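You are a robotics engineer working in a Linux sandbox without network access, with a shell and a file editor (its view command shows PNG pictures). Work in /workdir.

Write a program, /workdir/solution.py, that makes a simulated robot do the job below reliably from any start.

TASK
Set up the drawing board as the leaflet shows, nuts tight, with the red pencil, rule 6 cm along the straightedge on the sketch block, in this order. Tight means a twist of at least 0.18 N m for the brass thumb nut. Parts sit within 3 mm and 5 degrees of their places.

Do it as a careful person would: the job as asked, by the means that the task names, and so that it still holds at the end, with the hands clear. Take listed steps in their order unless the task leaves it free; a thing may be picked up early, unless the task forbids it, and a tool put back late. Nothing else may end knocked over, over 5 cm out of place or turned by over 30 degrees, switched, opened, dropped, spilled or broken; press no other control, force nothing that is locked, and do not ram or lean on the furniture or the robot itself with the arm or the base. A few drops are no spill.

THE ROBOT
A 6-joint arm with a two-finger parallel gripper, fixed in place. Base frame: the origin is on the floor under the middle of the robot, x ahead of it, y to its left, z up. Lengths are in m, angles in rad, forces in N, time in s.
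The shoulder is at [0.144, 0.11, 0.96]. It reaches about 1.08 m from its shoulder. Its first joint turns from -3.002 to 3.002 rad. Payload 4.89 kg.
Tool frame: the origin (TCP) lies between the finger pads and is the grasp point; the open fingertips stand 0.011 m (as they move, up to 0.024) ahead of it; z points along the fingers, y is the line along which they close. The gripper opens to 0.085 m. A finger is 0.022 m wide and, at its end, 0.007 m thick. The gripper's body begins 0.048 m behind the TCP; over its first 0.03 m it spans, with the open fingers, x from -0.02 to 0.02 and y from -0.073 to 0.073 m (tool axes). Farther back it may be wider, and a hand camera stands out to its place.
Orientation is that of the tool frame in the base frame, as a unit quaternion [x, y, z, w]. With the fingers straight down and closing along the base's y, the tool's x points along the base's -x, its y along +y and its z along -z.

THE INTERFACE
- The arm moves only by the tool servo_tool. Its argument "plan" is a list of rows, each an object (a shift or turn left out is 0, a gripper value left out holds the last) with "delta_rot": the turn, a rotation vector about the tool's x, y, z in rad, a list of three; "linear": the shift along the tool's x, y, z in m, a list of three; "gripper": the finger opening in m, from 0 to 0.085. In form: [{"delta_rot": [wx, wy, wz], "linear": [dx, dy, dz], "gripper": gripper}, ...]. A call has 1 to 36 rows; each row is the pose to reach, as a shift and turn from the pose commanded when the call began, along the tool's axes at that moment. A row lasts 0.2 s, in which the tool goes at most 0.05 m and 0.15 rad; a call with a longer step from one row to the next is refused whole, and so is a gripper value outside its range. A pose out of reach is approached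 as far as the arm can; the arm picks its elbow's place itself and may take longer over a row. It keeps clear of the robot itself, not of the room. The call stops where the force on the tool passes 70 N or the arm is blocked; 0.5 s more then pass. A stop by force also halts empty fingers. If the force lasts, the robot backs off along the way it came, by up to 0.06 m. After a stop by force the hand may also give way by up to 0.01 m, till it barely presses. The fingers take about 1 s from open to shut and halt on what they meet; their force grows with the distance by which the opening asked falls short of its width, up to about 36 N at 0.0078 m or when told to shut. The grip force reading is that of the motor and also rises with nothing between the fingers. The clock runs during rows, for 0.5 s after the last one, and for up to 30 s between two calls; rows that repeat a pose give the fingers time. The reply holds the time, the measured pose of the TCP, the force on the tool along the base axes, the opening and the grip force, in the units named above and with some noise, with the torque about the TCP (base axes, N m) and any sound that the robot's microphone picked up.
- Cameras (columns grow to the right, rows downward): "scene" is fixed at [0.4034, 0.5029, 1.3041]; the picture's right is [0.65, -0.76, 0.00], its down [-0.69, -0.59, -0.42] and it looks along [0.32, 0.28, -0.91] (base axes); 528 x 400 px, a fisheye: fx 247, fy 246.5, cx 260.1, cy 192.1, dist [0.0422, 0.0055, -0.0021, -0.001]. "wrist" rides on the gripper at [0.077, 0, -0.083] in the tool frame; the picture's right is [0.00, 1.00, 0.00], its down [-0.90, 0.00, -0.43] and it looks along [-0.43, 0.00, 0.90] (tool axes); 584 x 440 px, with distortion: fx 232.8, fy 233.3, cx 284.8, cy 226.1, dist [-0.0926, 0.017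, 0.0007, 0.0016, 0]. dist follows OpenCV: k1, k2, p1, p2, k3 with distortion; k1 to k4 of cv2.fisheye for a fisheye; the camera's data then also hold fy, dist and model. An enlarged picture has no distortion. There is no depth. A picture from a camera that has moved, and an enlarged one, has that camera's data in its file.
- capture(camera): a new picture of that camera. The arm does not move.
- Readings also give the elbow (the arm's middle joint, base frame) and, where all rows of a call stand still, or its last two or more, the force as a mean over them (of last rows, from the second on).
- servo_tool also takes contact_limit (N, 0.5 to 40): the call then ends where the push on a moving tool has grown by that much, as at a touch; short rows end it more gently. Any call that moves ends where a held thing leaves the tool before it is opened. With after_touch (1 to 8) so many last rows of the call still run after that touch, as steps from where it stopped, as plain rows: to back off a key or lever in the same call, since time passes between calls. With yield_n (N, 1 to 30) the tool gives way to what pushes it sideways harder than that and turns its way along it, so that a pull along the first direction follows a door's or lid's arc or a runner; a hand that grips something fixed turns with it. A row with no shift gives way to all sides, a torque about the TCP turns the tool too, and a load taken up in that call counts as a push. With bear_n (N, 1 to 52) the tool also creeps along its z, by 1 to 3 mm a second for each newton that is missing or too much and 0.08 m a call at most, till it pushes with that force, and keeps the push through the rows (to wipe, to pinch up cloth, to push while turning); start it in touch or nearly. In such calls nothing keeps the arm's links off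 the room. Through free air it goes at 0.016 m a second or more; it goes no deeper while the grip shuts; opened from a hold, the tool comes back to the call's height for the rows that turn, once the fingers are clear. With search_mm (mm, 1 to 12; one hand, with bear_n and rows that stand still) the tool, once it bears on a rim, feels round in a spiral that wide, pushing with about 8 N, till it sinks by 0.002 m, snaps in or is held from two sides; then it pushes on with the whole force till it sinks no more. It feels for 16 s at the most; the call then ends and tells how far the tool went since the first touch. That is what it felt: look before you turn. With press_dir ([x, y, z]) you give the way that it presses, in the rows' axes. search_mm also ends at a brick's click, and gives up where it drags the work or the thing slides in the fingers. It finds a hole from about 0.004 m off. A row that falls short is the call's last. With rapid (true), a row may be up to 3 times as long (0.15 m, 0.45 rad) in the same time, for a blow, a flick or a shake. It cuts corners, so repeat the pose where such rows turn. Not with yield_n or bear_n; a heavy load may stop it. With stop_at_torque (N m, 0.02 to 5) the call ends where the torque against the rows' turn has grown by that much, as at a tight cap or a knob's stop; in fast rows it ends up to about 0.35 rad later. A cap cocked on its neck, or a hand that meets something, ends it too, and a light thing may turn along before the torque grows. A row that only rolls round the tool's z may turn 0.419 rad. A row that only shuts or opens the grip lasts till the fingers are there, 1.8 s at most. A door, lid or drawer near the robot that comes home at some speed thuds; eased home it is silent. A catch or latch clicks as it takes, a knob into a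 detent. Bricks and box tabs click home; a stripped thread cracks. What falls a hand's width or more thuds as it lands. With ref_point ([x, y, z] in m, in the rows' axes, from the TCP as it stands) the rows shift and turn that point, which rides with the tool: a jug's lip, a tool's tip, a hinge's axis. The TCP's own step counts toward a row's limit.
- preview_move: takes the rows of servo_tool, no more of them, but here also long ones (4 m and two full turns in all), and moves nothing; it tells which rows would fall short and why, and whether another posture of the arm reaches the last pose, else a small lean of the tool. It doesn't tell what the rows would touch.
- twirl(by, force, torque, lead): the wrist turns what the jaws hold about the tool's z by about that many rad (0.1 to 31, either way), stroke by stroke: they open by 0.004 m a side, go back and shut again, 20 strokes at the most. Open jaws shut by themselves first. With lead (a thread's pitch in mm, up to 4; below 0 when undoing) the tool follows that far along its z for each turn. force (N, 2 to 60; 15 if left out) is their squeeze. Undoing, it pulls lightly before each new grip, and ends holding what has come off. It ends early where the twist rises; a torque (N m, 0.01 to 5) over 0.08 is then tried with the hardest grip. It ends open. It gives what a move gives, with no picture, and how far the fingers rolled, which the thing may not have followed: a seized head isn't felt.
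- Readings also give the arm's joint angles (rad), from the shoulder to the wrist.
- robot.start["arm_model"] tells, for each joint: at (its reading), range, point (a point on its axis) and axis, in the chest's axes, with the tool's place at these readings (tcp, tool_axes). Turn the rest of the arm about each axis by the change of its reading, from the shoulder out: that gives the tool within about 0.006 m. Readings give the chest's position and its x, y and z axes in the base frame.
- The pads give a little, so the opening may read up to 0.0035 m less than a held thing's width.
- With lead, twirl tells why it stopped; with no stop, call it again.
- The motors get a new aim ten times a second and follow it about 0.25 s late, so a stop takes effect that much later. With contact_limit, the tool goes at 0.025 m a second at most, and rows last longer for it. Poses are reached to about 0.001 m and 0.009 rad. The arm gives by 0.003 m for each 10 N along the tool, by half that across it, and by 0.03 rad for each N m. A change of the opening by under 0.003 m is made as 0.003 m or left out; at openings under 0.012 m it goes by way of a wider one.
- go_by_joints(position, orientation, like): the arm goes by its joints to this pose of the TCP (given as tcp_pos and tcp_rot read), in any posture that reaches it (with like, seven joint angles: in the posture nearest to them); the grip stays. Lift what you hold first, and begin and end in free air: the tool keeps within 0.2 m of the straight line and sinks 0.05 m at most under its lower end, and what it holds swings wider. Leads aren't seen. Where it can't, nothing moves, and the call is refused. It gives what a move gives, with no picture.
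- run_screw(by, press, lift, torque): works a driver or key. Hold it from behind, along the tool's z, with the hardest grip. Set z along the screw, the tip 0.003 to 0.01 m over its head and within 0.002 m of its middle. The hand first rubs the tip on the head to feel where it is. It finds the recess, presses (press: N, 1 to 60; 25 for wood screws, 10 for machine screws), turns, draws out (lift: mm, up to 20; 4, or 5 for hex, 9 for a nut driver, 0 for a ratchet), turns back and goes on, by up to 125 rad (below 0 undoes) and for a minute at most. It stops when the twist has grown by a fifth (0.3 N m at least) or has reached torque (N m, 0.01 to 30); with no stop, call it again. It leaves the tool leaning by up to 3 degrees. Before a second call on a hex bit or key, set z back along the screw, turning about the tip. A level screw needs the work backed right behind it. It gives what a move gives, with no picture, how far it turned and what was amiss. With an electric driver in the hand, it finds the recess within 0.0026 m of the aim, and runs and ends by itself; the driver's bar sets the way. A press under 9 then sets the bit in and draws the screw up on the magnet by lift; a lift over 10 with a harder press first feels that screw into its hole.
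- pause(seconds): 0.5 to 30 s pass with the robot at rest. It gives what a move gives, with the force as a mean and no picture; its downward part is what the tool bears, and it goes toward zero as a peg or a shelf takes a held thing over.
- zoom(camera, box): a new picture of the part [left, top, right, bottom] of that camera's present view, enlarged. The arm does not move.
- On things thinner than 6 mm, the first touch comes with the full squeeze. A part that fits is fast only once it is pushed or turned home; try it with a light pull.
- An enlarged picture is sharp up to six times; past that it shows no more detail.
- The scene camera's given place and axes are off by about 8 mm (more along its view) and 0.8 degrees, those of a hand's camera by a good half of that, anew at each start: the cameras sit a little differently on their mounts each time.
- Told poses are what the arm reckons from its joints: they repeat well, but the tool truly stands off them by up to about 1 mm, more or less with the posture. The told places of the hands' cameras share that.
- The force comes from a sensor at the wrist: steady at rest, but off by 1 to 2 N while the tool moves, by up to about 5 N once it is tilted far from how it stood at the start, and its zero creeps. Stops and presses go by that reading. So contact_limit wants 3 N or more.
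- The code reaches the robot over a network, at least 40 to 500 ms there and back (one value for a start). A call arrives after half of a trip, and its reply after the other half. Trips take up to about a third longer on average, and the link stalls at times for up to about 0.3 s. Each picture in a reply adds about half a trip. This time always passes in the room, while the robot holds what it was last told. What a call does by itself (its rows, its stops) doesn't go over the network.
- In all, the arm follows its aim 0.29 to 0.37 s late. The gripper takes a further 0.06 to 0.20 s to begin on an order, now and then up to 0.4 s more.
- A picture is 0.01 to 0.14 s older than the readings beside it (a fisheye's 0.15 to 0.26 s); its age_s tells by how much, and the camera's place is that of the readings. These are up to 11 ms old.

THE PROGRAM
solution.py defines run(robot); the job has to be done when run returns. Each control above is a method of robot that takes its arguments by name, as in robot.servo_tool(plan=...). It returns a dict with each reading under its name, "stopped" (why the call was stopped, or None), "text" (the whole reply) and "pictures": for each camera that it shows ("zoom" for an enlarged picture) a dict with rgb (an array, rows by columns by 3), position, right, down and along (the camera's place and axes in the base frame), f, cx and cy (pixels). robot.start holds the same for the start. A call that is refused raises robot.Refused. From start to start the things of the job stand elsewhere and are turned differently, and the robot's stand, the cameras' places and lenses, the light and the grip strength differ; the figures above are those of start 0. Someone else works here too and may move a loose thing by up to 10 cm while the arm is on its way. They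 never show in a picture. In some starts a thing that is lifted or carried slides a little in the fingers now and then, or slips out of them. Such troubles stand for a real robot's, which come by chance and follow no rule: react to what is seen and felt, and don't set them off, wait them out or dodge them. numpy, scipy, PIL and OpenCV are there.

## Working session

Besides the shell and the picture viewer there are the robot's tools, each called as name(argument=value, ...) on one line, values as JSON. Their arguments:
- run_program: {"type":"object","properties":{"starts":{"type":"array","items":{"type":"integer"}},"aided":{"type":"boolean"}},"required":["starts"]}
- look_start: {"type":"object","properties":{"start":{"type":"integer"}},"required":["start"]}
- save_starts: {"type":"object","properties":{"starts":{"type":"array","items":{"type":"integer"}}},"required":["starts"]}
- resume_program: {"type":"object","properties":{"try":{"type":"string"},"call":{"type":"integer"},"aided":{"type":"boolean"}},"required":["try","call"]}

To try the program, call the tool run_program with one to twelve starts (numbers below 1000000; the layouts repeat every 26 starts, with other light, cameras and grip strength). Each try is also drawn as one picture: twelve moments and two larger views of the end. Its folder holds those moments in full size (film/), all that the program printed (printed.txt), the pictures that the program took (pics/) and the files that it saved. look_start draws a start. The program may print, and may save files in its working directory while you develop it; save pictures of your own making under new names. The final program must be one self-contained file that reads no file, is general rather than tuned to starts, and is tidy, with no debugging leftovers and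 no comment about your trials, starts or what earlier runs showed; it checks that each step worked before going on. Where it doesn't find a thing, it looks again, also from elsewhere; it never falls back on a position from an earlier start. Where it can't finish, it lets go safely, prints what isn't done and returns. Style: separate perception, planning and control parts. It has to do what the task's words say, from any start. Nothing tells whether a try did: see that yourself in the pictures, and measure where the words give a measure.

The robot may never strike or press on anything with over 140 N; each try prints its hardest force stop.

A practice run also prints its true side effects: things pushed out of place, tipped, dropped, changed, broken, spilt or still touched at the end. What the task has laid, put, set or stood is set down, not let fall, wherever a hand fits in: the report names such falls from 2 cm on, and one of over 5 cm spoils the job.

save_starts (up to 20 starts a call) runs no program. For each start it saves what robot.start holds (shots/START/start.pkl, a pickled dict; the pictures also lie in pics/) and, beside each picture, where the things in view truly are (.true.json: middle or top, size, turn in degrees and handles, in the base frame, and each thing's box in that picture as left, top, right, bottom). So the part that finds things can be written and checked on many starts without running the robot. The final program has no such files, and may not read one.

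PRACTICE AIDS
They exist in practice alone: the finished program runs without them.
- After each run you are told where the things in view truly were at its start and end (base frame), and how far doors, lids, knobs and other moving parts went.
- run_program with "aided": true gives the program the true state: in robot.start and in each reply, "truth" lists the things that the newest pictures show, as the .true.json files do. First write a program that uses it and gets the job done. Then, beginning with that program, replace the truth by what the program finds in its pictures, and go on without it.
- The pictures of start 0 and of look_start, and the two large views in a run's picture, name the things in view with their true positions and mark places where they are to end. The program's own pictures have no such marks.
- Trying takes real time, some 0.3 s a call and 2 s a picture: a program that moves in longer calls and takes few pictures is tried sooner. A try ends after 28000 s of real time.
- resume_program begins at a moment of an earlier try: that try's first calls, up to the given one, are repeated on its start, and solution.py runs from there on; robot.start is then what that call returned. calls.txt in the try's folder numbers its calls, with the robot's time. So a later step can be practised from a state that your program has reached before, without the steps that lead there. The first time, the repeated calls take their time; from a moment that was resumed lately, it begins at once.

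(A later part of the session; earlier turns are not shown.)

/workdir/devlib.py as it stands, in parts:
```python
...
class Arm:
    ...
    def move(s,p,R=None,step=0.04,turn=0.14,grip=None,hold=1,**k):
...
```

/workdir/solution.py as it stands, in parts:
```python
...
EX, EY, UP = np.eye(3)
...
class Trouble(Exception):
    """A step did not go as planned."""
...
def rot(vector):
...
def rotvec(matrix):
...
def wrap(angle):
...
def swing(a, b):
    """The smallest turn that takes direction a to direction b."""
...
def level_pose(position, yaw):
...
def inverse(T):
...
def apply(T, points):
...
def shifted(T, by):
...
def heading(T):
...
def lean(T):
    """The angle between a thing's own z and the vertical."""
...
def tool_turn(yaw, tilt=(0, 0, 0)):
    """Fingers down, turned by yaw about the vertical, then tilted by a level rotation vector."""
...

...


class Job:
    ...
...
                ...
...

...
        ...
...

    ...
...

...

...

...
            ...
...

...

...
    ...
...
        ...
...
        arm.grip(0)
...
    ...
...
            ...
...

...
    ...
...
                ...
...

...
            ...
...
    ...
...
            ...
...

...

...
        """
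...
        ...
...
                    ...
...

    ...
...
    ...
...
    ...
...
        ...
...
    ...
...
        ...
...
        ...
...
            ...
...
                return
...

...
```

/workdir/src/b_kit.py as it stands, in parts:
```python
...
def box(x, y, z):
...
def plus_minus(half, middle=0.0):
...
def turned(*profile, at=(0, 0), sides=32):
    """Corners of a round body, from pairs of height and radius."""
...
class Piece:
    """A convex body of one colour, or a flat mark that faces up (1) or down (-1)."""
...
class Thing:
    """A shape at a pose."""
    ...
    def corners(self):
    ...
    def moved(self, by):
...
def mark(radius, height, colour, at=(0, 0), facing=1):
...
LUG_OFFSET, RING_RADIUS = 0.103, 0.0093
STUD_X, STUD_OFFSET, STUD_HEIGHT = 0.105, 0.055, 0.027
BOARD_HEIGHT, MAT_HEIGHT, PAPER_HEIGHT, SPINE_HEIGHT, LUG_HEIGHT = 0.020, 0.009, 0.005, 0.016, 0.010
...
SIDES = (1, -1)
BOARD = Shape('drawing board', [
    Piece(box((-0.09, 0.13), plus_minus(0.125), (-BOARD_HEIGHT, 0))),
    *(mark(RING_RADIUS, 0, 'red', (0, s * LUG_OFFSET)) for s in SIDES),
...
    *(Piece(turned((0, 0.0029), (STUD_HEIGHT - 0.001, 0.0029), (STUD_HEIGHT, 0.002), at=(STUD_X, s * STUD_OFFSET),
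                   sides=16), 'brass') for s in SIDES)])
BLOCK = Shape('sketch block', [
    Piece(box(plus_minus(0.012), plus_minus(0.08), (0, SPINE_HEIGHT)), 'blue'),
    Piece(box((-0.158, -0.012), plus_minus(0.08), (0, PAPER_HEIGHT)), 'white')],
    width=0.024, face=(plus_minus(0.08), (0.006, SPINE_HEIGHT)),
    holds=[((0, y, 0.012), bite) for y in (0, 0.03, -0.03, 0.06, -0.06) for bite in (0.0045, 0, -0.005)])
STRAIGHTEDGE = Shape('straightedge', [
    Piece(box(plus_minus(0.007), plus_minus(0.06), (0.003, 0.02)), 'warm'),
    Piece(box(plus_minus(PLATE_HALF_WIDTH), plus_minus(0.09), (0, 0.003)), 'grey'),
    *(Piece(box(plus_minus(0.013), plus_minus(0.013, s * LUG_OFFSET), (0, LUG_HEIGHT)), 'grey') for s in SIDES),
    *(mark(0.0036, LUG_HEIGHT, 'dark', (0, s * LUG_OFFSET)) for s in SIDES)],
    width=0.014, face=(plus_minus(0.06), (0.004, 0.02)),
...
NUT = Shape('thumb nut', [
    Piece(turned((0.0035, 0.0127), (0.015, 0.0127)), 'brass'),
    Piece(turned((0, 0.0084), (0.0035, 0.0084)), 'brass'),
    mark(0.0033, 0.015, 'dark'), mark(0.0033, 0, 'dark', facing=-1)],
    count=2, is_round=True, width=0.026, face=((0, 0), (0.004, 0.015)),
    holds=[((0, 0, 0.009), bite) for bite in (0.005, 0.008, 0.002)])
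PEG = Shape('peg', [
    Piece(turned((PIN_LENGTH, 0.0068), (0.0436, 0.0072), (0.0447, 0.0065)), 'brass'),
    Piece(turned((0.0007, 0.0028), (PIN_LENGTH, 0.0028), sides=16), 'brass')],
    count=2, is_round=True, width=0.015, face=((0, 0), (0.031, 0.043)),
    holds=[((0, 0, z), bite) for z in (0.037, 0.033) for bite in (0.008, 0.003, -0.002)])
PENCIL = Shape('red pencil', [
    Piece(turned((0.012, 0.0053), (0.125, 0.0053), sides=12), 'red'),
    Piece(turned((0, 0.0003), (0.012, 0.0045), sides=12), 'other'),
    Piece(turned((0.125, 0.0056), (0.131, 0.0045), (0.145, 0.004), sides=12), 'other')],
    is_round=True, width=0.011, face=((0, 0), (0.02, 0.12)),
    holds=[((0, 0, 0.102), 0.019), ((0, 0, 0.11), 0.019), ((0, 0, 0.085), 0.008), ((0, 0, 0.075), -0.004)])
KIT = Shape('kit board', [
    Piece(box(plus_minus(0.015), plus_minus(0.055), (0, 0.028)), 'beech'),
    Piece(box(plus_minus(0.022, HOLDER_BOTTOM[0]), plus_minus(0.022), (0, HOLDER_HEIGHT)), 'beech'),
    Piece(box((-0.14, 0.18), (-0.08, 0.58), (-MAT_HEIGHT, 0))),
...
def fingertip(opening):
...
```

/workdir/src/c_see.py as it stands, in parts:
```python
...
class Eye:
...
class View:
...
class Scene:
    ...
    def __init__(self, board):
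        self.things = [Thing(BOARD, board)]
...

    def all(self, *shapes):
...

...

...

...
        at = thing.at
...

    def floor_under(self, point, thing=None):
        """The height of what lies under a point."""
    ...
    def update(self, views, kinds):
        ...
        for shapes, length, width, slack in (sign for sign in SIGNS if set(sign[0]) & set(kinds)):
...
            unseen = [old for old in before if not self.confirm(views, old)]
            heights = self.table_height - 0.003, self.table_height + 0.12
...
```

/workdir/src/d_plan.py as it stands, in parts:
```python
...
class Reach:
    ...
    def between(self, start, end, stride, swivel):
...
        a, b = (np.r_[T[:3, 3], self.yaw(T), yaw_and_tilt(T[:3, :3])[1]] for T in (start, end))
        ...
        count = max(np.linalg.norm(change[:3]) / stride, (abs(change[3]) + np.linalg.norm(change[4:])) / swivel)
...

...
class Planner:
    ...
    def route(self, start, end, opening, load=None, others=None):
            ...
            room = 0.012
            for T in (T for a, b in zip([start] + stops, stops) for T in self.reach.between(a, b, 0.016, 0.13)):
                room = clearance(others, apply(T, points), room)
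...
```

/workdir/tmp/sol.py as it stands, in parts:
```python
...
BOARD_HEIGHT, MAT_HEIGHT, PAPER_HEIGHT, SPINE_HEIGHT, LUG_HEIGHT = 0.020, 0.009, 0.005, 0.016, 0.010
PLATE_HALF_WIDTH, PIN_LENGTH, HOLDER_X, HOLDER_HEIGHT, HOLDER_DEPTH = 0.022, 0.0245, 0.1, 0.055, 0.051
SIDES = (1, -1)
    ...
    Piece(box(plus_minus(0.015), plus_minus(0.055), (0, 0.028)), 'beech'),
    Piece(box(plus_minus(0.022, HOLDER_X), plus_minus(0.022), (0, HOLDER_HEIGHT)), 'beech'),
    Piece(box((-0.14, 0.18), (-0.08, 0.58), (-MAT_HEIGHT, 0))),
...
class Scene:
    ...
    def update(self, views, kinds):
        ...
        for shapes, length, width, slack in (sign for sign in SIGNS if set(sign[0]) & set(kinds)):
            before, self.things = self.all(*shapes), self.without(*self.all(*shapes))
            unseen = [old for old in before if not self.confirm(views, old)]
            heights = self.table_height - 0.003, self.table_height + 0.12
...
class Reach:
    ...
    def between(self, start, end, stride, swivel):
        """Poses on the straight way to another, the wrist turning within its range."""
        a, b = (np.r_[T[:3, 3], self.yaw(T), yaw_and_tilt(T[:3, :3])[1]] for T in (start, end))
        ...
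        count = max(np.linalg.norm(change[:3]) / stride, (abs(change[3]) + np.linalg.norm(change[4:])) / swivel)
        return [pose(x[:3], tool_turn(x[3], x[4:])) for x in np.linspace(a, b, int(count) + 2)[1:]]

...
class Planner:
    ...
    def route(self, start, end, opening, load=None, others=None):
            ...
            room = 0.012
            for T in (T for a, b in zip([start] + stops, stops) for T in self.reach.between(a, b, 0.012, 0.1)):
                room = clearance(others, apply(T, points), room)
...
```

```bash
cd /workdir && python3 - <<'E'
s=open('src/b_kit.py').read()
s=s.replace('''    *(Piece(turned((0, 0.0029)''','''    *(mark(0.0037, 0, 'dark', (x, s * LUG_OFFSET)) for x in (-0.03, 0.03, 0.06) for s in SIDES),
    *(Piece(turned((0, 0.0029)''')
open('src/b_kit.py','w').write(s)

s=open('src/d_plan.py').read()
s=s.replace('''        return [pose(x[:3], tool_turn(x[3], x[4:])) for x in np.linspace(a, b, int(count) + 2)[1:]]''','''        t = np.linspace(0, 1, int(1.5 * count) + 2)[1:, None]
        return [pose(x[:3], tool_turn(x[3], x[4:])) for x in a + change * t * t * (3 - 2 * t)]''')
s=s.replace('"""Poses on the straight way to another, the wrist turning within its range."""','"""Poses on the straight way to another, starting and ending softly, the wrist within its range."""')
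s=s.replace("self.reach.between(a, b, 0.012, 0.1)","self.reach.between(a, b, 0.016, 0.13)")
open('src/d_plan.py','w').write(s)

s=open('src/c_see.py').read()
s=s.replace('''        self.things = [Thing(BOARD, board)]
''','''        self.things = [Thing(BOARD, board)]
        self.fitted = []
''')
s=s.replace('''    def floor_under(''','''    def move_board(self, to):
        by = to @ inverse(self.board)
        for thing in self.things[:1] + self.fitted:
            thing.at = by @ thing.at

    def track_board(self, views, held=()):
        """Follows small shifts of the board. Tells whether the views show it there."""
        board, share = fit(views, self.things[0], [*self.things[1:], *held], 0.004,
                           (0.002, 0.002, 0.0001), (0.0002, 0.0002, 0.01))
        if share > 0.35:
            self.move_board(level_pose(board.at[:3, 3], heading(board.at)))
        return share > 0.35

    def settle(self, thing):
        """Corrects a pose by what a thing rests on: the holder's bottom, or a level floor."""
        at = thing.at
        if thing.shape is PENCIL:
            bottom = apply(self.one(KIT).at, HOLDER_BOTTOM)
            if lean(at) < 0.1 and np.linalg.norm(at[:2, 3] - bottom[:2]) < 0.01:
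                thing.at = shifted(at, at[:3, 2] * (bottom[2] - at[2, 3]))
        elif lean(at) < (0.17 if thing.shape is NUT else 0.04):
            turn = rot(UP * heading(at))
            foot = thing.middle - turn @ thing.shape.middle
            floor = self.floor_under(foot + 0.003 * UP, thing)
            thing.at = pose(np.r_[foot[:2], floor if abs(floor - foot[2]) < 0.002 else foot[2]], turn)

    def floor_under(''')
s=s.replace('''            before, self.things = self.all(*shapes), self.without(*self.all(*shapes))
''','''            before = [thing for thing in self.all(*shapes) if thing not in self.fitted]
            self.things = self.without(*before)
''')
open('src/c_see.py','w').write(s)
s=open('src/b_kit.py').read()
s=s.replace("PLATE_HALF_WIDTH, PIN_LENGTH, HOLDER_X, HOLDER_HEIGHT, HOLDER_DEPTH = 0.022, 0.0245, 0.1, 0.055, 0.051","PLATE_HALF_WIDTH, PIN_LENGTH, HOLDER_HEIGHT, HOLDER_BOTTOM = 0.022, 0.0245, 0.055, (0.1, 0, 0.004)")
s=s.replace("plus_minus(0.022, HOLDER_X)","plus_minus(0.022, HOLDER_BOTTOM[0])")
open('src/b_kit.py','w').write(s)
E
cat > src/e_control.py <<'E'


# ======================================================================================
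# Control
# ======================================================================================

class Arm:
    """Moves, touches, grips and pictures. load is the thing held, in the tool frame."""

    def __init__(self, robot):
        self.robot, self.reach, self.eye, self.load = robot, Reach(robot.start), Eye(), None
        self.read(robot.start)
        self.aim = self.pose
        self.last_view = View(robot.start['pictures']['wrist'], self.eye, self.pose, self.opening)
        self.mount = inverse(self.pose) @ self.last_view.told

    def read(self, reply):
        self.pose = pose(reply['tcp_pos'], Rotation.from_quat(reply['tcp_rot']).as_matrix())
        self.opening, self.stopped = reply['grip_width'], reply['stopped'] or ''
        self.force = np.array(reply.get('mean force', reply['wrist_force']))
        return reply

    @property
    def held(self):
        return self.load.moved(self.pose)

    def send(self, rows, end, **options):
        """Runs rows that lead to a pose, and keeps track of what the arm aims at."""
        self.read(self.robot.servo_tool(plan=rows, **options))
        lag = np.clip(end[:3, 3] - self.pose[:3, 3], -0.0006, 0.0006)
        twist = np.clip(rotvec(end[:3, :3] @ self.pose[:3, :3].T), -0.005, 0.005)
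        self.aim = self.pose if self.stopped else pose(self.pose[:3, 3] + lag, rot(twist) @ self.pose[:3, :3])
        if self.load and ('left the tool' in self.stopped or self.opening < self.load.shape.width - 0.005):
            name, self.load = self.load.shape.name, None
            raise Trouble(f'the {name} left the fingers')

    def follow(self, poses, **options):
        """Runs through poses, a row each, till the last one or a stop."""
        while poses:
            rows = []
            for step in (inverse(self.aim) @ T for T in poses[:36]):
                if rows and np.linalg.norm(rotvec(step[:3, :3])) > 2.5:
                    break
                rows.append(dict(linear=step[:3, 3].tolist(), delta_rot=rotvec(step[:3, :3]).tolist()))
            self.send(rows, poses[len(rows) - 1], **options)
            if self.stopped or np.linalg.norm(poses[len(rows) - 1][:3, 3] - self.pose[:3, 3]) > 0.004:
                return
            poses = poses[len(rows):]

    def go(self, *stops):
        """A free move through these poses, slower with a load."""
        pace = (0.02, 0.08) if self.load else (0.042, 0.12)
        poses = [T for a, b in zip((self.aim, *stops), stops) for T in self.reach.between(a, b, *pace)]
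        self.follow(poses + poses[-1:])
        if self.stopped or np.linalg.norm(stops[-1][:3, 3] - self.pose[:3, 3]) > 0.006:
            raise Trouble(f'a move fell short ({self.stopped or "out of reach"})')

    def settle(self, tool, point=(0, 0, 0)):
        """Brings a point that rides with the tool to its place as nearly as the arm can."""
        place, target = apply(tool, point), tool
        for _ in range(3):
            self.go(target)
            if np.abs(apply(self.pose, point) - place).max() < 0.0006 and (
                    np.linalg.norm(rotvec(tool[:3, :3] @ self.pose[:3, :3].T)) < 0.01):
                break
            target = pose(place - self.pose[:3, :3] @ point, tool[:3, :3])

    def touch(self, shift, force, stride=0.0015):
        """A slow straight move. Tells whether it met something."""
        count = int(np.linalg.norm(shift) / stride) + 1
        self.follow([shifted(self.aim, shift * k / count) for k in range(1, count + 1)], contact_limit=force)
        return bool(self.stopped)

    def grip(self, opening):
        self.send([dict(gripper=float(opening))], self.aim)

    def feel(self):
        """The force on the tool at rest."""
        self.read(self.robot.pause(seconds=0.6))
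        return self.force

    def roll(self, angle, advance=0.0, **options):
        """Turns the hand about its own axis."""
        parts = np.linspace(0, 1, int(abs(angle) / (0.14 if advance else 0.4)) + 2)[1:]
        rows = [dict(linear=[0, 0, advance * t], delta_rot=[0, 0, angle * t]) for t in parts.tolist()]
        self.send(rows, self.aim @ level_pose((0, 0, advance), angle), **options)

    def twirl(self, angle, torque):
        """Screws on what lies between the fingers. Tells whether the torque was reached."""
        self.read(self.robot.twirl(by=angle, torque=torque, lead=1.0))
        self.aim = self.pose
        return 'torque asked' in self.stopped

    def look(self):
        self.last_view = View(self.robot.capture(camera='wrist')['pictures']['wrist'], self.eye, self.pose, self.opening)
        return self.last_view

    def zoom(self, points):
        """A picture that just holds these points."""
        lens = self.last_view
        pixels = lens.project(apply(lens.told @ inverse(self.pose @ self.mount), points))
        share = max(1 / 6, *((np.ptp(pixels, axis=0) + 24) / lens.size))
        if share > 0.7:
            return self.look()
        corner = np.clip((pixels.min(0) + pixels.max(0) - share * lens.size) / 2, 0, (1 - share) * lens.size)
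        reply = self.robot.zoom(camera='wrist', box=[int(v) for v in (*corner, *(corner + share * lens.size))])
        return View(reply['pictures']['zoom'], self.eye, self.pose, self.opening)
E
cat > src/f_job.py <<'E'


# ======================================================================================
# The job
# ======================================================================================

# A part's pose on the board, how far above that it meets what guides it, and how far off it may lie.
Place = collections.namedtuple('Place', 'at entry slack')

NUDGES = [np.zeros(3)] + [rot(UP * (angle + radius * 500)) @ EX * radius
                          for radius, count in ((0.0012, 5), (0.0023, 8)) for angle in np.arange(count) * 2 * np.pi / count]
SURVEY = [(x, y) for x in (-0.06, 0.11) for y in (-0.32, -0.12, 0.1, 0.3)]
OUTSKIRTS = [(0.03, -0.45), (-0.14, -0.22), (-0.14, 0), (-0.14, 0.22), (0.03, 0.45), (0.03, 0)]
LINE, TORQUE, ATTEMPTS = 0.06, 0.3, 10


def details(thing):
    """The groups of points that are worth a close-up each."""
    pieces = thing.shape.pieces
    groups = [p.corners for p in pieces[2:4]] if thing.shape is STRAIGHTEDGE else [
        pieces[0].corners if thing.shape is BLOCK else thing.shape.corners]
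    return [apply(thing.at, corners) for corners in groups]


class Job:
    def __init__(self, robot):
        self.arm = Arm(robot)
        self.scene = self.planner = None

    # ---- Finding things ----

    def find_rings(self):
        """Looks round from above for the board's red rings. Gives the point between them."""
        height = self.arm.reach.base[2] + 0.12
        self.arm.go(self.arm.reach.drawn_in(shifted(self.arm.aim, UP * max(0, height - self.arm.aim[2, 3]))))
        for radius, bearing in itertools.product((0.58, 0.72), (0.45, 0.1, 0.8, -0.3, -0.7)):
            self.arm.go(pose(rot(UP * bearing) @ (radius, 0, height), tool_turn(0)))
            view = self.arm.look()
            found = ring_pair(view)
            if found:
                return np.mean([view.on_level(outline, found[1]).mean(0) for outline in found[0]], axis=0)
        raise Trouble('the board is not to be seen')

    def find_board(self):
        """Looks at the rings with the hand turned and tilted, which tells the camera's seat as well."""
        middle, views = self.find_rings(), []
        for yaw, tilt, offset in ((0, (0, 0, 0), (-0.05, 0, 0.3)), (0, (0, -0.4, 0), (-0.13, 0, 0.26)),
                                  (0, (0, 0.3, 0), (0, 0, 0.28)), (0, (0.35, 0, 0), (-0.03, -0.09, 0.27)),
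                                  (0, (-0.35, 0, 0), (-0.03, 0.09, 0.27)), (1.5, (0, 0, 0), (0, -0.03, 0.28)),
                                  (-1.5, (0, 0, 0), (0, 0.03, 0.28))):
            turn = tool_turn(yaw, tilt)
            self.arm.go(self.arm.reach.drawn_in(pose(middle + offset - turn @ self.arm.mount[:3, 3], turn)))
            views.append(self.arm.look())
        board, scatter = calibrate(self.arm.eye, views)
        if scatter > 0.0006:
            raise Trouble('the views of the board do not agree')
        balance(self.arm.eye, views, board)
        board = max((board @ level_pose((0, 0, 0), yaw) for yaw in (0, np.pi)),
                    key=lambda at: support(views, Thing(BOARD, at)))
        self.scene = Scene(board)
        self.planner = Planner(self.arm.reach, self.scene)

    def travel(self, tool):
        self.arm.go(*self.planner.route(self.arm.aim, tool, self.arm.opening, self.arm.load))

    def views_from(self, spots):
        """Wide pictures from above these spots of the board's plane, taken in a short round."""
        eyes = [apply(self.scene.board, (x, y, 0.29)) for x, y in spots]
        turn, views = tool_turn(heading(self.scene.board)), []
        while eyes:
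            eye = eyes.pop(int(np.argmin([np.linalg.norm(e - self.arm.pose[:3, 3]) for e in eyes])))
            self.travel(self.arm.reach.drawn_in(pose(eye - turn @ self.arm.mount[:3, 3], turn)))
            views.append(self.arm.look())
        return views

    def close_ups(self, middle, groups, thing=None):
        """Enlarged pictures of groups of points from three sides, and a wide one from each."""
        stands, close, wide = self.planner.stands(self.arm.mount, middle, thing), [], []
        while stands:
            self.travel(stands.pop(int(np.argmin([np.linalg.norm(T - self.arm.pose) for T in stands]))))
            wide.append(self.arm.look())
            close += [self.arm.zoom(points) for points in groups]
        return close, wide

    def survey(self, shapes, near=None):
        """Looks for things, first round a point and then farther and farther off, till none is lacking."""
        spots, views = SURVEY, []
        if near is not None:
            spots = sorted(SURVEY, key=lambda spot: np.linalg.norm(apply(self.scene.board, (*spot, 0)) - near))
        for batch in ([spots] if near is None else [spots[:4], spots[4:]]) + [OUTSKIRTS]:
            views += self.views_from(batch)
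            for spot, kinds in self.scene.update(views, shapes)[:5]:
                if self.scene.lacks(kinds):
                    self.scene.update(self.close_ups(spot, [spot + box(*[plus_minus(0.035)] * 3)])[0], kinds)
            if not self.scene.lacks(shapes):
                return

    def examine(self, thing):
        """Measures a thing closely, and the board with it if it lies there."""
        close, wide = self.close_ups(thing.middle, details(thing), thing)
        others = self.scene.without(thing)
        if np.linalg.norm(thing.middle - self.scene.board[:3, 3]) < 0.15:
            self.follow_board(wide)
        best, share = fit(close if thing.shape in (NUT, PEG) else close + wide, thing, others, 0.005, 0.004, 0.2)
        if thing.shape in (NUT, PEG) and (share < 0.7 or lean(best.at) > 0.17):
            other, rival = identify(close, [thing.shape], thing.middle, EX, others, 0.9)
            best, share = (other, rival) if rival > share + 0.02 else (best, share)
        if share < 0.42:
            self.scene.things = others
            raise Trouble(f'the {thing.shape.name} is not where it was')
        thing.at = best.at
        self.scene.settle(thing)

    def follow_board(self, views):
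        """Keeps the board's pose up to date; looks for it anew if it is not where it was."""
        held = [self.arm.held] if self.arm.load else []
        if self.scene.track_board(views, held):
            return True
        for view in self.views_from([(-0.05, 0)]):
            found = ring_pair(view)
            if found:
                a, b = (view.on_level(outline, self.scene.board[2, 3]).mean(0) for outline in found[0])
                yaw = heading(self.scene.board)
                yaw += wrap(2 * (np.arctan2(*(a - b)[1::-1]) - np.pi / 2 - yaw)) / 2
                self.scene.move_board(level_pose((a + b) / 2, yaw))
            self.scene.track_board([view], [self.arm.held] if self.arm.load else [])
        return False

    def regard_load(self):
        """Looks at how the thing sits in the fingers now."""
        held = self.arm.held
        view = self.arm.zoom(held.corners)
        seen, share = fit([view], held, (), 0.007, (0.0008, 0.0004, 0.003), (0.002, 0.02, 0.002), self.arm.pose[:3, :3])
        if share < 0.45:
            seen, share = max((fit([view], held.moved(pose(-UP * slide)), (), 0.012, (0.004, 0.0004, 0.006),
                                   (0.002, 0.3, 0.002), self.arm.pose[:3, :3]) for slide in (0, 0.008, 0.018)),
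                              key=lambda result: result[1])
        if share > 0.35:
            self.arm.load = seen.moved(inverse(self.arm.pose))

    # ---- Taking and putting ----

    def take(self, thing, plan):
        arm, others = self.arm, self.scene.without(thing)
        thing.at = squared_up(thing)
        if abs(arm.opening - plan.opening) > 0.002:
            arm.grip(plan.opening)
        self.travel(backed(thing.at @ plan.grasp, HOVER))
        seen, share = fit([arm.zoom(thing.corners)], thing, others, 0.004, (0.001, 0.001, 0.0002), (0.002, 0.002, 0.02))
        if share < 0.35:
            raise Trouble(f'the {thing.shape.name} is not where it was')
        if not thing.shape.is_round:
            thing.at = seen.at
        thing.at = shifted(thing.at, seen.middle - thing.middle)
        tool = thing.at @ plan.grasp
        arm.settle(backed(tool, HOVER - 0.005), (0, 0, HOVER))
        way = tool[:3, 2]
        if arm.touch(way * ((tool[:3, 3] - arm.pose[:3, 3]) @ way), 5, 0.005):
            raise Trouble(f'the fingers met something on the way to the {thing.shape.name}')
        arm.grip(0)
        if abs(arm.opening - thing.shape.width) > 0.003:
            raise Trouble(f'the fingers missed the {thing.shape.name}')
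        load = thing.moved(inverse(arm.pose))
        across = load.at[:3, :3] @ plan.grasp[:3, 1]
        point = apply(load.at, plan.grasp[:3, 3] + plan.grasp[:3, 2] * 0.015)
        arm.load = load.moved(pose(point * (1, 0, 1), swing(across, EY)) @ pose(-point))
        self.scene.things = others
        rise = HOLDER_HEIGHT + 0.015 if thing.shape is PENCIL and lean(thing.at) < 0.2 else 0.03
        arm.go(self.planner.lift(arm.aim, arm.load, self.planner.obstacles(), rise))

    def tool_for(self, at):
        return at @ inverse(self.arm.load.at)

    def carry(self, at):
        self.travel(self.tool_for(at))
        self.regard_load()

    def sink(self, at, slack, press):
        """Lowers the load to a pose, feeling round where it catches; with press, till it bears there."""
        arm = self.arm
        for nudge in NUDGES:
            above = arm.held.at[2, 3] - at[2, 3]
            arm.settle(self.tool_for(shifted(at, nudge + UP * above)), arm.load.at[:3, 3])
            met = arm.touch(-UP * (arm.held.at[2, 3] - at[2, 3] + (0.006 if press else 0)), 4)
            if arm.held.at[2, 3] - at[2, 3] < slack and (met or not press):
                return
            arm.go(shifted(arm.aim, UP * 0.0035))
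        raise Trouble(f'the {arm.load.shape.name} does not go home')

    def put(self, goal, entry, mouth=None):
        """Sets the load down at a pose; entry is how deep it goes into what guides it, mouth where it enters."""
        first = goal if mouth is None else pose(np.r_[mouth[:2], goal[2, 3]], goal[:3, :3])
        self.arm.go(self.tool_for(shifted(first, UP * (entry + 0.005))))
        if mouth is not None:
            self.sink(shifted(first, UP * (entry - 0.007)), 0.002, False)
        self.sink(goal, 0.002 if entry < 0.01 else 0.004, True)
        self.release()

    def release(self):
        arm, thing = self.arm, self.arm.held
        arm.load = None
        arm.grip(thing.shape.width + 0.012)
        self.scene.things.append(thing)
        arm.touch(-arm.pose[:3, 2] * 0.03, 8, 0.005)
        arm.go(arm.reach.drawn_in(backed(arm.aim, 0.03)))
        return thing

    def set_aside(self):
        """Sets the load down where it is safe: the pencil in its holder, anything else on the mat."""
        load = self.arm.load
        if load.shape is PENCIL:
            choices, entry = [spun(self.scene.one(KIT).at @ pose(HOLDER_BOTTOM))], HOLDER_HEIGHT - HOLDER_BOTTOM[2]
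        else:
            choices, entry = self.planner.rests(self.arm.held), 0
        for goals in choices:
            _, goal = self.planner.best_goal(load.shape, inverse(load.at), goals, self.planner.obstacles())
            if goal is not None:
                self.carry(shifted(goal, UP * (entry + 0.015)))
                return self.put(goal, entry)
        raise Trouble(f'there is no room for the {load.shape.name}')

    def recover(self):
        """Gets the hand empty and clear after a mishap."""
        arm = self.arm
        for _ in range(2):
            try:
                if arm.load:
                    arm.touch(UP * 0.03, 8, 0.005)
                    self.set_aside()
            except Trouble as trouble:
                print(f'Could not set it aside: {trouble}.')
        if arm.load:
            arm.touch(-UP * 0.15, 4, 0.004)
            self.release()
        arm.grip(min(0.085, arm.opening + 0.008))
        arm.touch(-arm.pose[:3, 2] * 0.04, 15, 0.005)
        arm.follow(arm.reach.between(arm.aim, arm.reach.drawn_in(
            shifted(arm.aim, UP * max(0, self.planner.travel_height - arm.aim[2, 3]))), 0.03, 0.1))
        arm.grip(0.085)

    def insist(self, step, *args):
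        """Tries a step till it tells that it is done, clearing up after each mishap."""
        for _ in range(ATTEMPTS):
            try:
                if step(*args):
                    return
            except Trouble as trouble:
                print(f'Mishap: {trouble}.')
                self.recover()
        raise Trouble('it failed again and again')

    def fetch(self, shape, goals, tried):
        """Takes a loose thing in a grasp that suits one of the goals, and gives that goal.

        Where there is no such grasp, it sets the thing down better and gives None.
        """
        loose = [thing for thing in self.scene.all(shape) if thing not in self.scene.fitted]
        self.survey({shape, NUT, PEG, PENCIL} if shape.is_round else {shape}, (loose[0] if loose else self.scene.things[0]).middle)
        loose = [thing for thing in self.scene.all(shape) if thing not in self.scene.fitted]
        if not loose:
            raise Trouble(f'no {shape.name} is to be seen')
        loose.sort(key=lambda thing: np.linalg.norm(thing.middle - goals[0][:3, 3]))
        for thing in loose:
            self.examine(thing)
            for aside, choice in enumerate(itertools.chain([goals], self.planner.rests(thing))):
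                plan = self.planner.transfer(thing, choice, tried)
                if plan:
                    tried.append(squared_up(thing) @ plan.grasp)
                    self.take(thing, plan)
                    if not aside:
                        return plan.goal
                    self.carry(shifted(plan.goal, UP * 0.015))
                    return self.put(plan.goal, 0)
        raise Trouble(f'the hand does not get at the {shape.name}')

    # ---- The steps ----

    def seated(self, shape, place):
        """The thing that sits at a place, as a close look shows, or None."""
        for thing in self.scene.all(shape):
            if np.linalg.norm(thing.at[:3, 3] - apply(self.scene.board, place.at[:3, 3])) < 0.012:
                self.examine(thing)
                off = inverse(self.scene.board @ place.at) @ thing.at
                turned_by = 0 if shape.is_round else abs(np.sin(heading(off))) * np.abs(shape.corners[:, 1]).max()
                if np.linalg.norm(off[:2, 3]) + turned_by < place.slack and abs(off[2, 3]) < 0.0025 and lean(off) < 0.07:
                    return thing
        return None

    def fit_part(self, shape, place, tried):
        """Puts a part at its place on the board, unless it is seen to sit there."""
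        thing = self.seated(shape, place)
        if thing:
            self.scene.fitted.append(thing)
            return True
        goal = self.scene.board @ place.at
        goals = spun(goal) if shape.is_round else [goal] + [goal @ level_pose((0, 0, 0), np.pi)] * (shape is STRAIGHTEDGE)
        goal = self.fetch(shape, goals, tried)
        if goal is not None:
            on_board = inverse(self.scene.board) @ goal
            self.carry(shifted(goal, UP * (place.entry + (0.016 if shape.is_round or place.entry else 0.03))))
            if not self.follow_board([self.arm.look()]):
                self.carry(shifted(self.scene.board @ on_board, UP * (place.entry + 0.016)))
            goal, mouth = self.scene.board @ on_board, None
            if shape is PEG:
                lugs = apply(self.scene.one(STRAIGHTEDGE).at, [(0, s * LUG_OFFSET, 0) for s in SIDES])
                mouth = min(lugs, key=lambda lug: np.linalg.norm(lug - goal[:3, 3]))
            self.put(goal, place.entry, mouth)
        return False

    def tighten(self, nut):
        """Runs a nut down its stud in long strokes, and then turns it home with a set torque."""
        arm, stroke = self.arm, 5.3
        stud = min(apply(self.scene.board, [(STUD_X, s * STUD_OFFSET, SPINE_HEIGHT) for s in SIDES]),
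                   key=lambda point: np.linalg.norm(point - nut.middle))
        tool = pose(stud + UP * (0.007 + fingertip(NUT.width)), tool_turn(0))
        tool[:3, :3] = tool_turn(arm.reach.bearing(tool) + stroke / 2)
        arm.grip(NUT.width + 0.012)
        self.travel(backed(tool, 0.03))
        arm.settle(backed(tool, 0.025), (0, 0, 0.04))
        if arm.touch(UP * (tool[2, 3] - arm.pose[2, 3]), 5, 0.005):
            raise Trouble('the fingers met something on the way to the nut')
        for _ in range(int((nut.at[2, 3] - stud[2] - 0.001) / 0.0008)):
            arm.grip(0)
            arm.roll(stroke)
            arm.grip(NUT.width + 0.008)
            arm.roll(-stroke)
        arm.roll(stroke / 2)
        tight = any(arm.twirl(15, TORQUE) for _ in range(6))
        arm.grip(NUT.width + 0.012)
        arm.go(backed(arm.aim, 0.04))
        nut.at = shifted(nut.at, stud - nut.at[:3, 3])
        self.examine(nut)
        return tight and abs(nut.at[2, 3] - stud[2]) < 0.0015

    def mount_block(self):
        self.insist(self.fit_part, BLOCK, Place(pose((STUD_X, 0, 0)), STUD_HEIGHT, 0.003), [])

    def screw_on_nuts(self):
        for side in SIDES:
            self.insist(self.fit_part, NUT, Place(pose((STUD_X, side * STUD_OFFSET, STUD_HEIGHT - 0.0045)), 0.0045, 0.002), [])
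            self.insist(self.tighten, self.scene.fitted[-1])

    def lay_straightedge(self):
        self.insist(self.fit_part, STRAIGHTEDGE, Place(pose((0, 0, PAPER_HEIGHT)), 0, 0.002), [])

    def push_in_pegs(self):
        for side in SIDES:
            self.examine(self.scene.one(STRAIGHTEDGE))
            foot = PAPER_HEIGHT + LUG_HEIGHT - PIN_LENGTH
            self.insist(self.fit_part, PEG, Place(pose((0, side * LUG_OFFSET, foot)), PIN_LENGTH, 0.003), [])

    def rule_line(self):
        self.insist(self.try_line, [])

    def try_line(self, tried):
        """Rules the line along the plate's edge that is away from the spine, and measures it."""
        arm, ruler = self.arm, self.scene.one(STRAIGHTEDGE)
        self.examine(ruler)
        yaw = heading(self.scene.board) + wrap(2 * (heading(ruler.at) - heading(self.scene.board))) / 2
        edge = level_pose(np.r_[ruler.at[:2, 3], self.scene.board[2, 3] + PAPER_HEIGHT], yaw) @ pose((-PLATE_HALF_WIDTH, 0, 0))
        length = LINE + 0.003
        start = edge @ pose((-0.0025, -length / 2, 0))
        goals = [start @ level_pose((0, 0, 0), turn) for turn in (0, np.pi)]
        goal = self.fetch(PENCIL, goals, tried)
        if goal is None:
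            return False
        self.carry(shifted(goal, UP * 0.025))
        arm.settle(self.tool_for(shifted(goal, UP * 0.008)), arm.load.at[:3, 3])
        if not arm.touch(-UP * 0.016, 3, 0.001):
            raise Trouble('the pencil does not meet the paper')
        arm.go(shifted(arm.aim, UP * 0.002))
        inward, along = edge[:3, 0], edge[:3, 1]
        free = arm.feel()
        for _ in range(8):
            arm.follow([shifted(arm.aim, inward * 0.0007)] * 2)
            if (free - arm.feel()) @ inward > 0.6:
                break
        down = dict(bear_n=3, press_dir=(-UP @ arm.pose[:3, :3]).tolist())
        arm.follow([arm.aim] * 8, **down)
        arm.follow([shifted(arm.aim, along * length * t) for t in np.linspace(0, 1, 33)[1:].tolist() + [1, 1]], **down)
        arm.go(shifted(arm.aim, UP * 0.003 - inward * 0.001), shifted(arm.aim, UP * 0.025 - inward * 0.004))
        self.set_aside()
        self.travel(self.planner.stand(arm.mount, apply(edge, (-0.1, 0, 0.25)), edge[:3, 3]))
        drawn = line_length(arm.zoom(apply(edge, box([0], plus_minus(0.06), [0]))), edge)
        print(f'The line measures {drawn * 100:.1f} cm.')
        return drawn >= LINE

    def run(self):
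        steps = [('finding the board', self.find_board),
                 ('looking over the kit', lambda: self.survey({KIT, BLOCK, STRAIGHTEDGE, PENCIL, NUT, PEG})),
                 ('the sketch block on the studs', self.mount_block),
                 ('the thumb nuts tight', self.screw_on_nuts),
                 ('the straightedge over the ringed holes', self.lay_straightedge),
                 ('the pegs through the lugs', self.push_in_pegs),
                 ('the ruled line', self.rule_line)]
        for k, (_, step) in enumerate(steps):
            try:
                step()
            except Trouble as trouble:
                print(f'Stopped: {trouble}. Not done: {"; ".join(name for name, _ in steps[k:])}.')
                return
        print('The board is set up and the line is ruled.')


def run(robot):
    Job(robot).run()
E
cat >> src/c_see.py <<'E'


def line_length(view, edge):
    """The length of the longest unbroken stroke on the paper beside an edge, which runs along y."""
    along, across = np.arange(-0.055, 0.055, 0.00025), np.arange(-0.0045, -0.0004, 0.0002)
    spots = apply(edge, box(across, along, [0])).reshape(len(across), len(along), 3)
    light = np.log(read_at(view.smooth, view.project(spots))[..., 1] + 3)
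    light -= np.median(light[:4], axis=0)
    darker = (np.median(light[:, np.abs(along) > 0.042], axis=1, keepdims=True) - light).max(0)
    marked = darker > max(0.08, 0.4 * np.percentile(darker, 70))
    marked = cv2.morphologyEx(marked[None].astype(np.uint8), cv2.MORPH_CLOSE, np.ones((1, 3), np.uint8))[0]
    return 0.00025 * max(len(list(run)) * bool(on) for on, run in itertools.groupby(marked))
E
cat > src/z_dev.py <<'E'


# ---- development hooks ----
import pickle as _pk, time as _tm, traceback as _tb, base64 as _b64
np.set_printoptions(precision=4, suppress=True, linewidth=200)
_F = None; _ST = dict(t=0, calls=0, pics=0, truth=None, job=None); _VIEWS = []; _STATES = []
def _log(*a):
    global _F
    if _F is None: _F = open('dev.txt', 'w')
    _F.write(f"[{_ST['t']:.0f} c{_ST['calls']} p{_ST['pics']}] " + ' '.join(str(x) for x in a) + '\n'); _F.flush()
_print = print
def print(*a): _log('PRINT', *a); _print(*a)
def _desc(t):
    j = _ST['job']; B = j.scene.board if j and j.scene else np.eye(4); r = inverse(B) @ t.at
    return f"{t.shape.name} {(r[:3,3]*1000).round(1)} lean {np.degrees(lean(r)):.1f} yaw {np.degrees(heading(r)):.1f}"
class _Robot:
    def __init__(s, r): s.r = r; s.start = r.start; s.Refused = r.Refused
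    def __getattr__(s, n):
        def f(**k):
            o = getattr(s.r, n)(**k); _ST['calls'] += 1; _ST['t'] = o.get('time', _ST['t'])
            if n in ('capture', 'zoom'):
                _ST['pics'] += 1; a = _ST['job'].arm
                p = dict(list(o['pictures'].values())[0]); p['rgb'] = cv2.imencode('.jpg', p['rgb'], [cv2.IMWRITE_JPEG_QUALITY, 95, cv2.IMWRITE_JPEG_SAMPLING_FACTOR, cv2.IMWRITE_JPEG_SAMPLING_FACTOR_444])[1]
                sc = _ST['job'].scene
                _VIEWS.append(dict(pic=p, T=a.pose, w=a.opening, truth=o.get('truth'), things=[(t.shape.name, t.at) for t in (sc.things if sc else []) + ([a.held] if a.load else [])]))
            if o.get('truth'): _ST['truth'] = o['truth']
            if o.get('stopped') or n == 'twirl' or 'bear_n' in k or 'sound' in str(o.keys()) or n == 'pause':
                _log('  ', n, o.get('stopped'), o.get('tcp_pos'), 'F', o.get('mean force', o.get('wrist_force')), 'M', o.get('ft_torque'), 'w', o.get('grip_width'), {q: v for q, v in o.items() if 'sound' in q or 'roll' in q or 'heard' in q})
            return o
        return f
def _wrap(cls, name, after=None, before=None):
    g = getattr(cls, name)
    def f(s, *a, **k):
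        if before: _log(name, '>', before(s, *a, **k))
        r = g(s, *a, **k)
        if after: _log(name, '=', after(s, r, *a, **k))
        return r
    setattr(cls, name, f)
_fit = fit
def fit(*a, **k):
    r = _fit(*a, **k); _ST['share'] = round(r[1], 2); return r
def _state(j): return _pk.dumps(dict(seat=j.arm.eye.seat, gains=j.arm.eye.gains, start={k: v for k, v in j.arm.robot.start.items()}, things=[(t.shape.name, t.at, t in j.scene.fitted) for t in j.scene.things]))
def _mark(j, name):
    if j.scene and not j.arm.load:
        d = _pk.loads(_state(j)); d['start'] = None; _STATES.append((_ST['calls'], name, d))
    return ''
_wrap(Job, 'find_board', lambda s, r: f"{s.scene.board[:3,3]} yaw {np.degrees(heading(s.scene.board)):.2f} seat {s.arm.eye.seat[:3,3]*1000}")
_wrap(Job, 'survey', lambda s, r, sh, *a: '; '.join(_desc(t) for t in s.scene.all(*sh) if t not in s.scene.fitted))
_wrap(Job, 'examine', lambda s, r, t: f"{_desc(t)} s{_ST['share']}")
_wrap(Scene, 'track_board', lambda s, r, *a: f"{r} {s.board[:3,3]} yaw {np.degrees(heading(s.board)):.2f} s{_ST['share']}")
_wrap(Job, 'take', lambda s, r, t, p: f"{_desc(t)} s{_ST['share']} w {s.arm.opening} load {s.arm.load.at[:3,3]*1000}", lambda s, t, p: f"slope {np.degrees(slope(squared_up(t)@p.grasp)):.0f}>{np.degrees(slope(p.goal@p.grasp)):.0f} open {p.opening:.3f} yaw {np.degrees(s.arm.reach.yaw(squared_up(t)@p.grasp)):.0f}>{np.degrees(s.arm.reach.yaw(p.goal@p.grasp)):.0f} grasp {p.grasp[:3,3]*1000}")
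_rl = Job.regard_load
def _regard(s):
    a = s.arm.load.at; _rl(s); b = s.arm.load.at
    _log('regard', f"s{_ST['share']} shift {(b[:3,3]-a[:3,3])*1000} turn {np.degrees(rotvec(b[:3,:3]@a[:3,:3].T)).round(1)}")
Job.regard_load = _regard
_wrap(Arm, 'touch', lambda s, r, *a: f"{r} " + (_desc(s.held) if s.load else str(s.pose[:3, 3])))
for _n in ('fit_part', 'tighten', 'try_line'):
    _wrap(Job, _n, lambda s, r, *a: r, lambda s, *a, _n=_n: _mark(s, _n))
_wrap(Job, 'recover', None, lambda s: '')
_SH = {s.name: s for s in (BOARD, KIT, BLOCK, STRAIGHTEDGE, PENCIL, NUT, PEG)}
def run(robot):
    r = _Robot(robot); t0 = _tm.time(); job = None
    try:
        if _RESUME:
            d = _pk.loads(_b64.b64decode(_RESUME)); o = robot.pause(seconds=0.5); c = robot.capture(camera='wrist')
            r.start = dict(o, arm_model=d['arm_model'], pictures=c['pictures']); r.start['chest position'] = d['chest']
        job = _ST['job'] = Job(r)
        if _RESUME:
            job.arm.eye.seat, job.arm.eye.gains = d['seat'], d['gains']
            job.scene = Scene(d['things'][0][1]); job.planner = Planner(job.arm.reach, job.scene)
            job.scene.things = [Thing(_SH[n], at) for n, at, _ in d['things']]
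            job.scene.fitted = [t for t, (_, _, f) in zip(job.scene.things, d['things']) if f]
        exec(_CODE, dict(globals(), job=job, arm=job.arm, robot=r))
    except Exception:
        _log(_tb.format_exc()); _print(_tb.format_exc()[-400:])
    _log('END real', round(_tm.time() - t0))
    _pk.dump(dict(views=_VIEWS, states=_STATES, seat=job.arm.eye.seat, gains=job.arm.eye.gains, arm_model=r.start['arm_model'], chest=r.start['chest position']), open('log.pkl', 'wb'))
E
cat > build.py <<'E'
"""build.py            final program
build.py dev [code]    with logging
build.py resume TRY CALL code"""
import glob,sys,pickle,base64
def source(): return ''.join(open(f).read() for f in sorted(glob.glob('/workdir/src/[a-h]_*.py')))
if __name__=='__main__':
    s=source(); a=sys.argv[1:]
    if a:
        res=None; code=a[1] if len(a)>1 else 'job.run()'
        if a[0]=='resume':
            L=pickle.load(open(f'/workdir/runs/{a[1]}/log.pkl','rb')); d=[d for c,n,d in L['states'] if c==int(a[2])][0]
            d.update(arm_model=L['arm_model'],chest=L['chest']); res=base64.b64encode(pickle.dumps(d)).decode(); code=a[3]
        s+=open('/workdir/src/z_dev.py').read()+f'_RESUME = {res!r}\n_CODE = {code!r}\n'
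    open('/workdir/solution.py','w').write(s)
E
python3 build.py dev "
job.find_board()
job.survey({KIT, BLOCK, STRAIGHTEDGE, PENCIL, NUT, PEG})
job.mount_block()
job.insist(job.fit_part, NUT, Place(pose((STUD_X, STUD_OFFSET, STUD_HEIGHT - 0.0045)), 0.0045, 0.002), [])
_mark(job,'end')
" && python3 -c "import solution" && wc -l solution.py
```

```text
1630 solution.py
```

run_program(starts=[0,3,9,11])

```text
start 0: the program ran to its end; ended at 238 s after 160 calls; force stops 0; side effects: none; picture: runs/012_start0/film.png
truly, at the start (base frame, m): sketch block middle [0.687, 0.658, 0.747], turned -117.0 degrees; steel straightedge middle [0.772, 0.39, 0.757], turned -90.0 degrees; brass peg middle [0.814, 0.16, 0.752], turned 96.0 degrees; brass peg middle [0.529, 0.113, 0.761], turned 155.0 degrees; brass thumb nut middle [0.589, 0.083, 0.742], turned -173.0 degrees; brass thumb nut middle [0.675, 0.116, 0.746], turned -171.0 degrees; red pencil middle [0.728, 0.17, 0.815], turned -90.0 degrees
truly, at the end (base frame, m): sketch block middle [0.628, 0.389, 0.767], turned -90.0 degrees; steel straightedge middle [0.772, 0.39, 0.757], turned -90.0 degrees; brass peg middle [0.814, 0.16, 0.752], turned 96.0 degrees; brass peg middle [0.529, 0.113, 0.761], turned 155.0 degrees; brass thumb nut middle [0.589, 0.083, 0.742], turned -173.0 degrees; brass thumb nut middle [0.7, 0.445, 0.788], turned -165.0 degrees; red pencil middle [0.728, 0.169, 0.815], turned -90.0 degrees; drawing board leaflet middle [0.928, 0.42, 0.863], turned -90.0 degrees; ruling kit board middle [0.65, 0.42, 0.762], turned -90.0 degrees; beech drawing board middle [0.615, 0.39, 0.762], turned -90.0 degrees
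Mishap: the thumb nut left the fingers.

start 3: the program ran to its end; ended at 293 s after 131 calls; force stops 0; side effects: none; picture: runs/012_start3/film.png
truly, at the start (base frame, m): sketch block middle [0.668, 0.62, 0.747], turned -59.0 degrees; steel straightedge middle [0.872, 0.34, 0.757], turned -90.0 degrees; red pencil middle [0.828, 0.12, 0.815], turned -90.0 degrees
truly, at the end (base frame, m): sketch block middle [0.728, 0.341, 0.767], turned -90.0 degrees; steel straightedge middle [0.872, 0.34, 0.757], turned -90.0 degrees; brass peg middle [0.758, 0.169, 0.761], turned 47.0 degrees; brass thumb nut middle [0.8, 0.396, 0.788], turned -87.0 degrees; brass thumb nut middle [0.824, 0.03, 0.739], turned 86.0 degrees; red pencil middle [0.828, 0.12, 0.815], turned -90.0 degrees; drawing board leaflet middle [1.032, 0.352, 0.863], turned -90.0 degrees; ruling kit board middle [0.75, 0.37, 0.762], turned -90.0 degrees; beech drawing board middle [0.715, 0.34, 0.762], turned -90.0 degrees

start 9: the program ran to its end; ended at 227 s after 154 calls; force stops 0; side effects: none; picture: runs/012_start9/film.png
truly, at the start (base frame, m): sketch block middle [0.809, 0.619, 0.747], turned -90.0 degrees; steel straightedge middle [0.872, 0.34, 0.757], turned -90.0 degrees; brass peg middle [0.892, 0.05, 0.761], turned -93.0 degrees; brass peg middle [0.605, 0.124, 0.761], turned -33.0 degrees; brass thumb nut middle [0.687, 0.044, 0.746], turned 170.0 degrees; brass thumb nut middle [0.795, 0.058, 0.746], turned 113.0 degrees; red pencil middle [0.828, 0.12, 0.815], turned -90.0 degrees
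truly, at the end (base frame, m): sketch block middle [0.809, 0.619, 0.747], turned -90.0 degrees; steel straightedge middle [0.872, 0.34, 0.757], turned -90.0 degrees; brass peg middle [0.892, 0.05, 0.761], turned -93.0 degrees; brass peg middle [0.605, 0.124, 0.761], turned -33.0 degrees; brass thumb nut middle [0.687, 0.044, 0.746], turned 170.0 degrees; brass thumb nut middle [0.795, 0.058, 0.746], turned 113.0 degrees; red pencil middle [0.828, 0.12, 0.815], turned -90.0 degrees; beech drawing board middle [0.715, 0.34, 0.762], turned -90.0 degrees; striped cloth middle [0.765, 0.863, 0.757], its own corners [[0.864, 0.911, 0.748], [0.896, 0.866, 0.744], [0.675, 0.745, 0.73], [0.669, 0.914, 0.73]], 29% lying open; ruling kit board middle [0.75, 0.37, 0.762], turned -90.0 degrees
Mishap: there is no place to look from.
Mishap: there is no place to look from.
Mishap: there is no place to look from.
Mishap: there is no place to look from.
Mishap: there is no place to look from.
Mishap: there is no place to look from.
Mishap: there is no place to look from.
Mishap: there is no place to look from.
Mishap: there is no place to look from.
Mishap: there is no place to look from.
e "<string>", line 4, in <module>
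  File "solution.py", line 1480, in mount_block
    self.insist(self.fit_part, BLOCK, Place(pose((STUD_X, 0, 0)), STUD_HEIGHT, 0.003), [])
    ~~~~~~~~~~~^^^^^^^^^^^^^^^^^^^^^^^^^^^^^^^^^^^^^^^^^^^^^^^^^^^^^^^^^^^^^^^^^^^^^^^^^^^
  File "solution.py", line 1394, in insist
    raise Trouble('it failed again and again')
<run_path>.Trouble: it failed again and again

start 11: the program ran to its end; ended at 199 s after 120 calls; force stops 0; side effects: none; picture: runs/012_start11/film.png
truly, at the start (base frame, m): sketch block middle [0.63, 0.495, 0.747], turned -90.0 degrees; steel straightedge middle [0.772, 0.24, 0.757], turned -90.0 degrees; brass peg middle [0.8, -0.044, 0.761], turned -61.0 degrees; brass peg middle [0.79, -0.004, 0.761], turned -69.0 degrees; brass thumb nut middle [0.583, -0.009, 0.746], turned 13.0 degrees; brass thumb nut middle [0.496, 0.025, 0.746], turned 171.0 degrees; red pencil middle [0.728, 0.02, 0.815], turned -90.0 degrees; beech drawing board middle [0.615, 0.24, 0.762], turned -90.0 degrees
truly, at the end (base frame, m): sketch block middle [0.627, 0.24, 0.767], turned -90.0 degrees; steel straightedge middle [0.772, 0.24, 0.757], turned -90.0 degrees; brass peg middle [0.8, -0.044, 0.761], turned -61.0 degrees; brass peg middle [0.79, -0.004, 0.761], turned -69.0 degrees; brass thumb nut middle [0.7, 0.295, 0.788], turned 44.0 degrees; brass thumb nut middle [0.496, 0.025, 0.746], turned 171.0 degrees; red pencil middle [0.728, 0.02, 0.815], turned -90.0 degrees; drawing board leaflet middle [0.928, 0.27, 0.863], turned -90.0 degrees; ruling kit board middle [0.65, 0.27, 0.762], turned -90.0 degrees; beech drawing board middle [0.615, 0.24, 0.762], turned -90.0 degrees
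```

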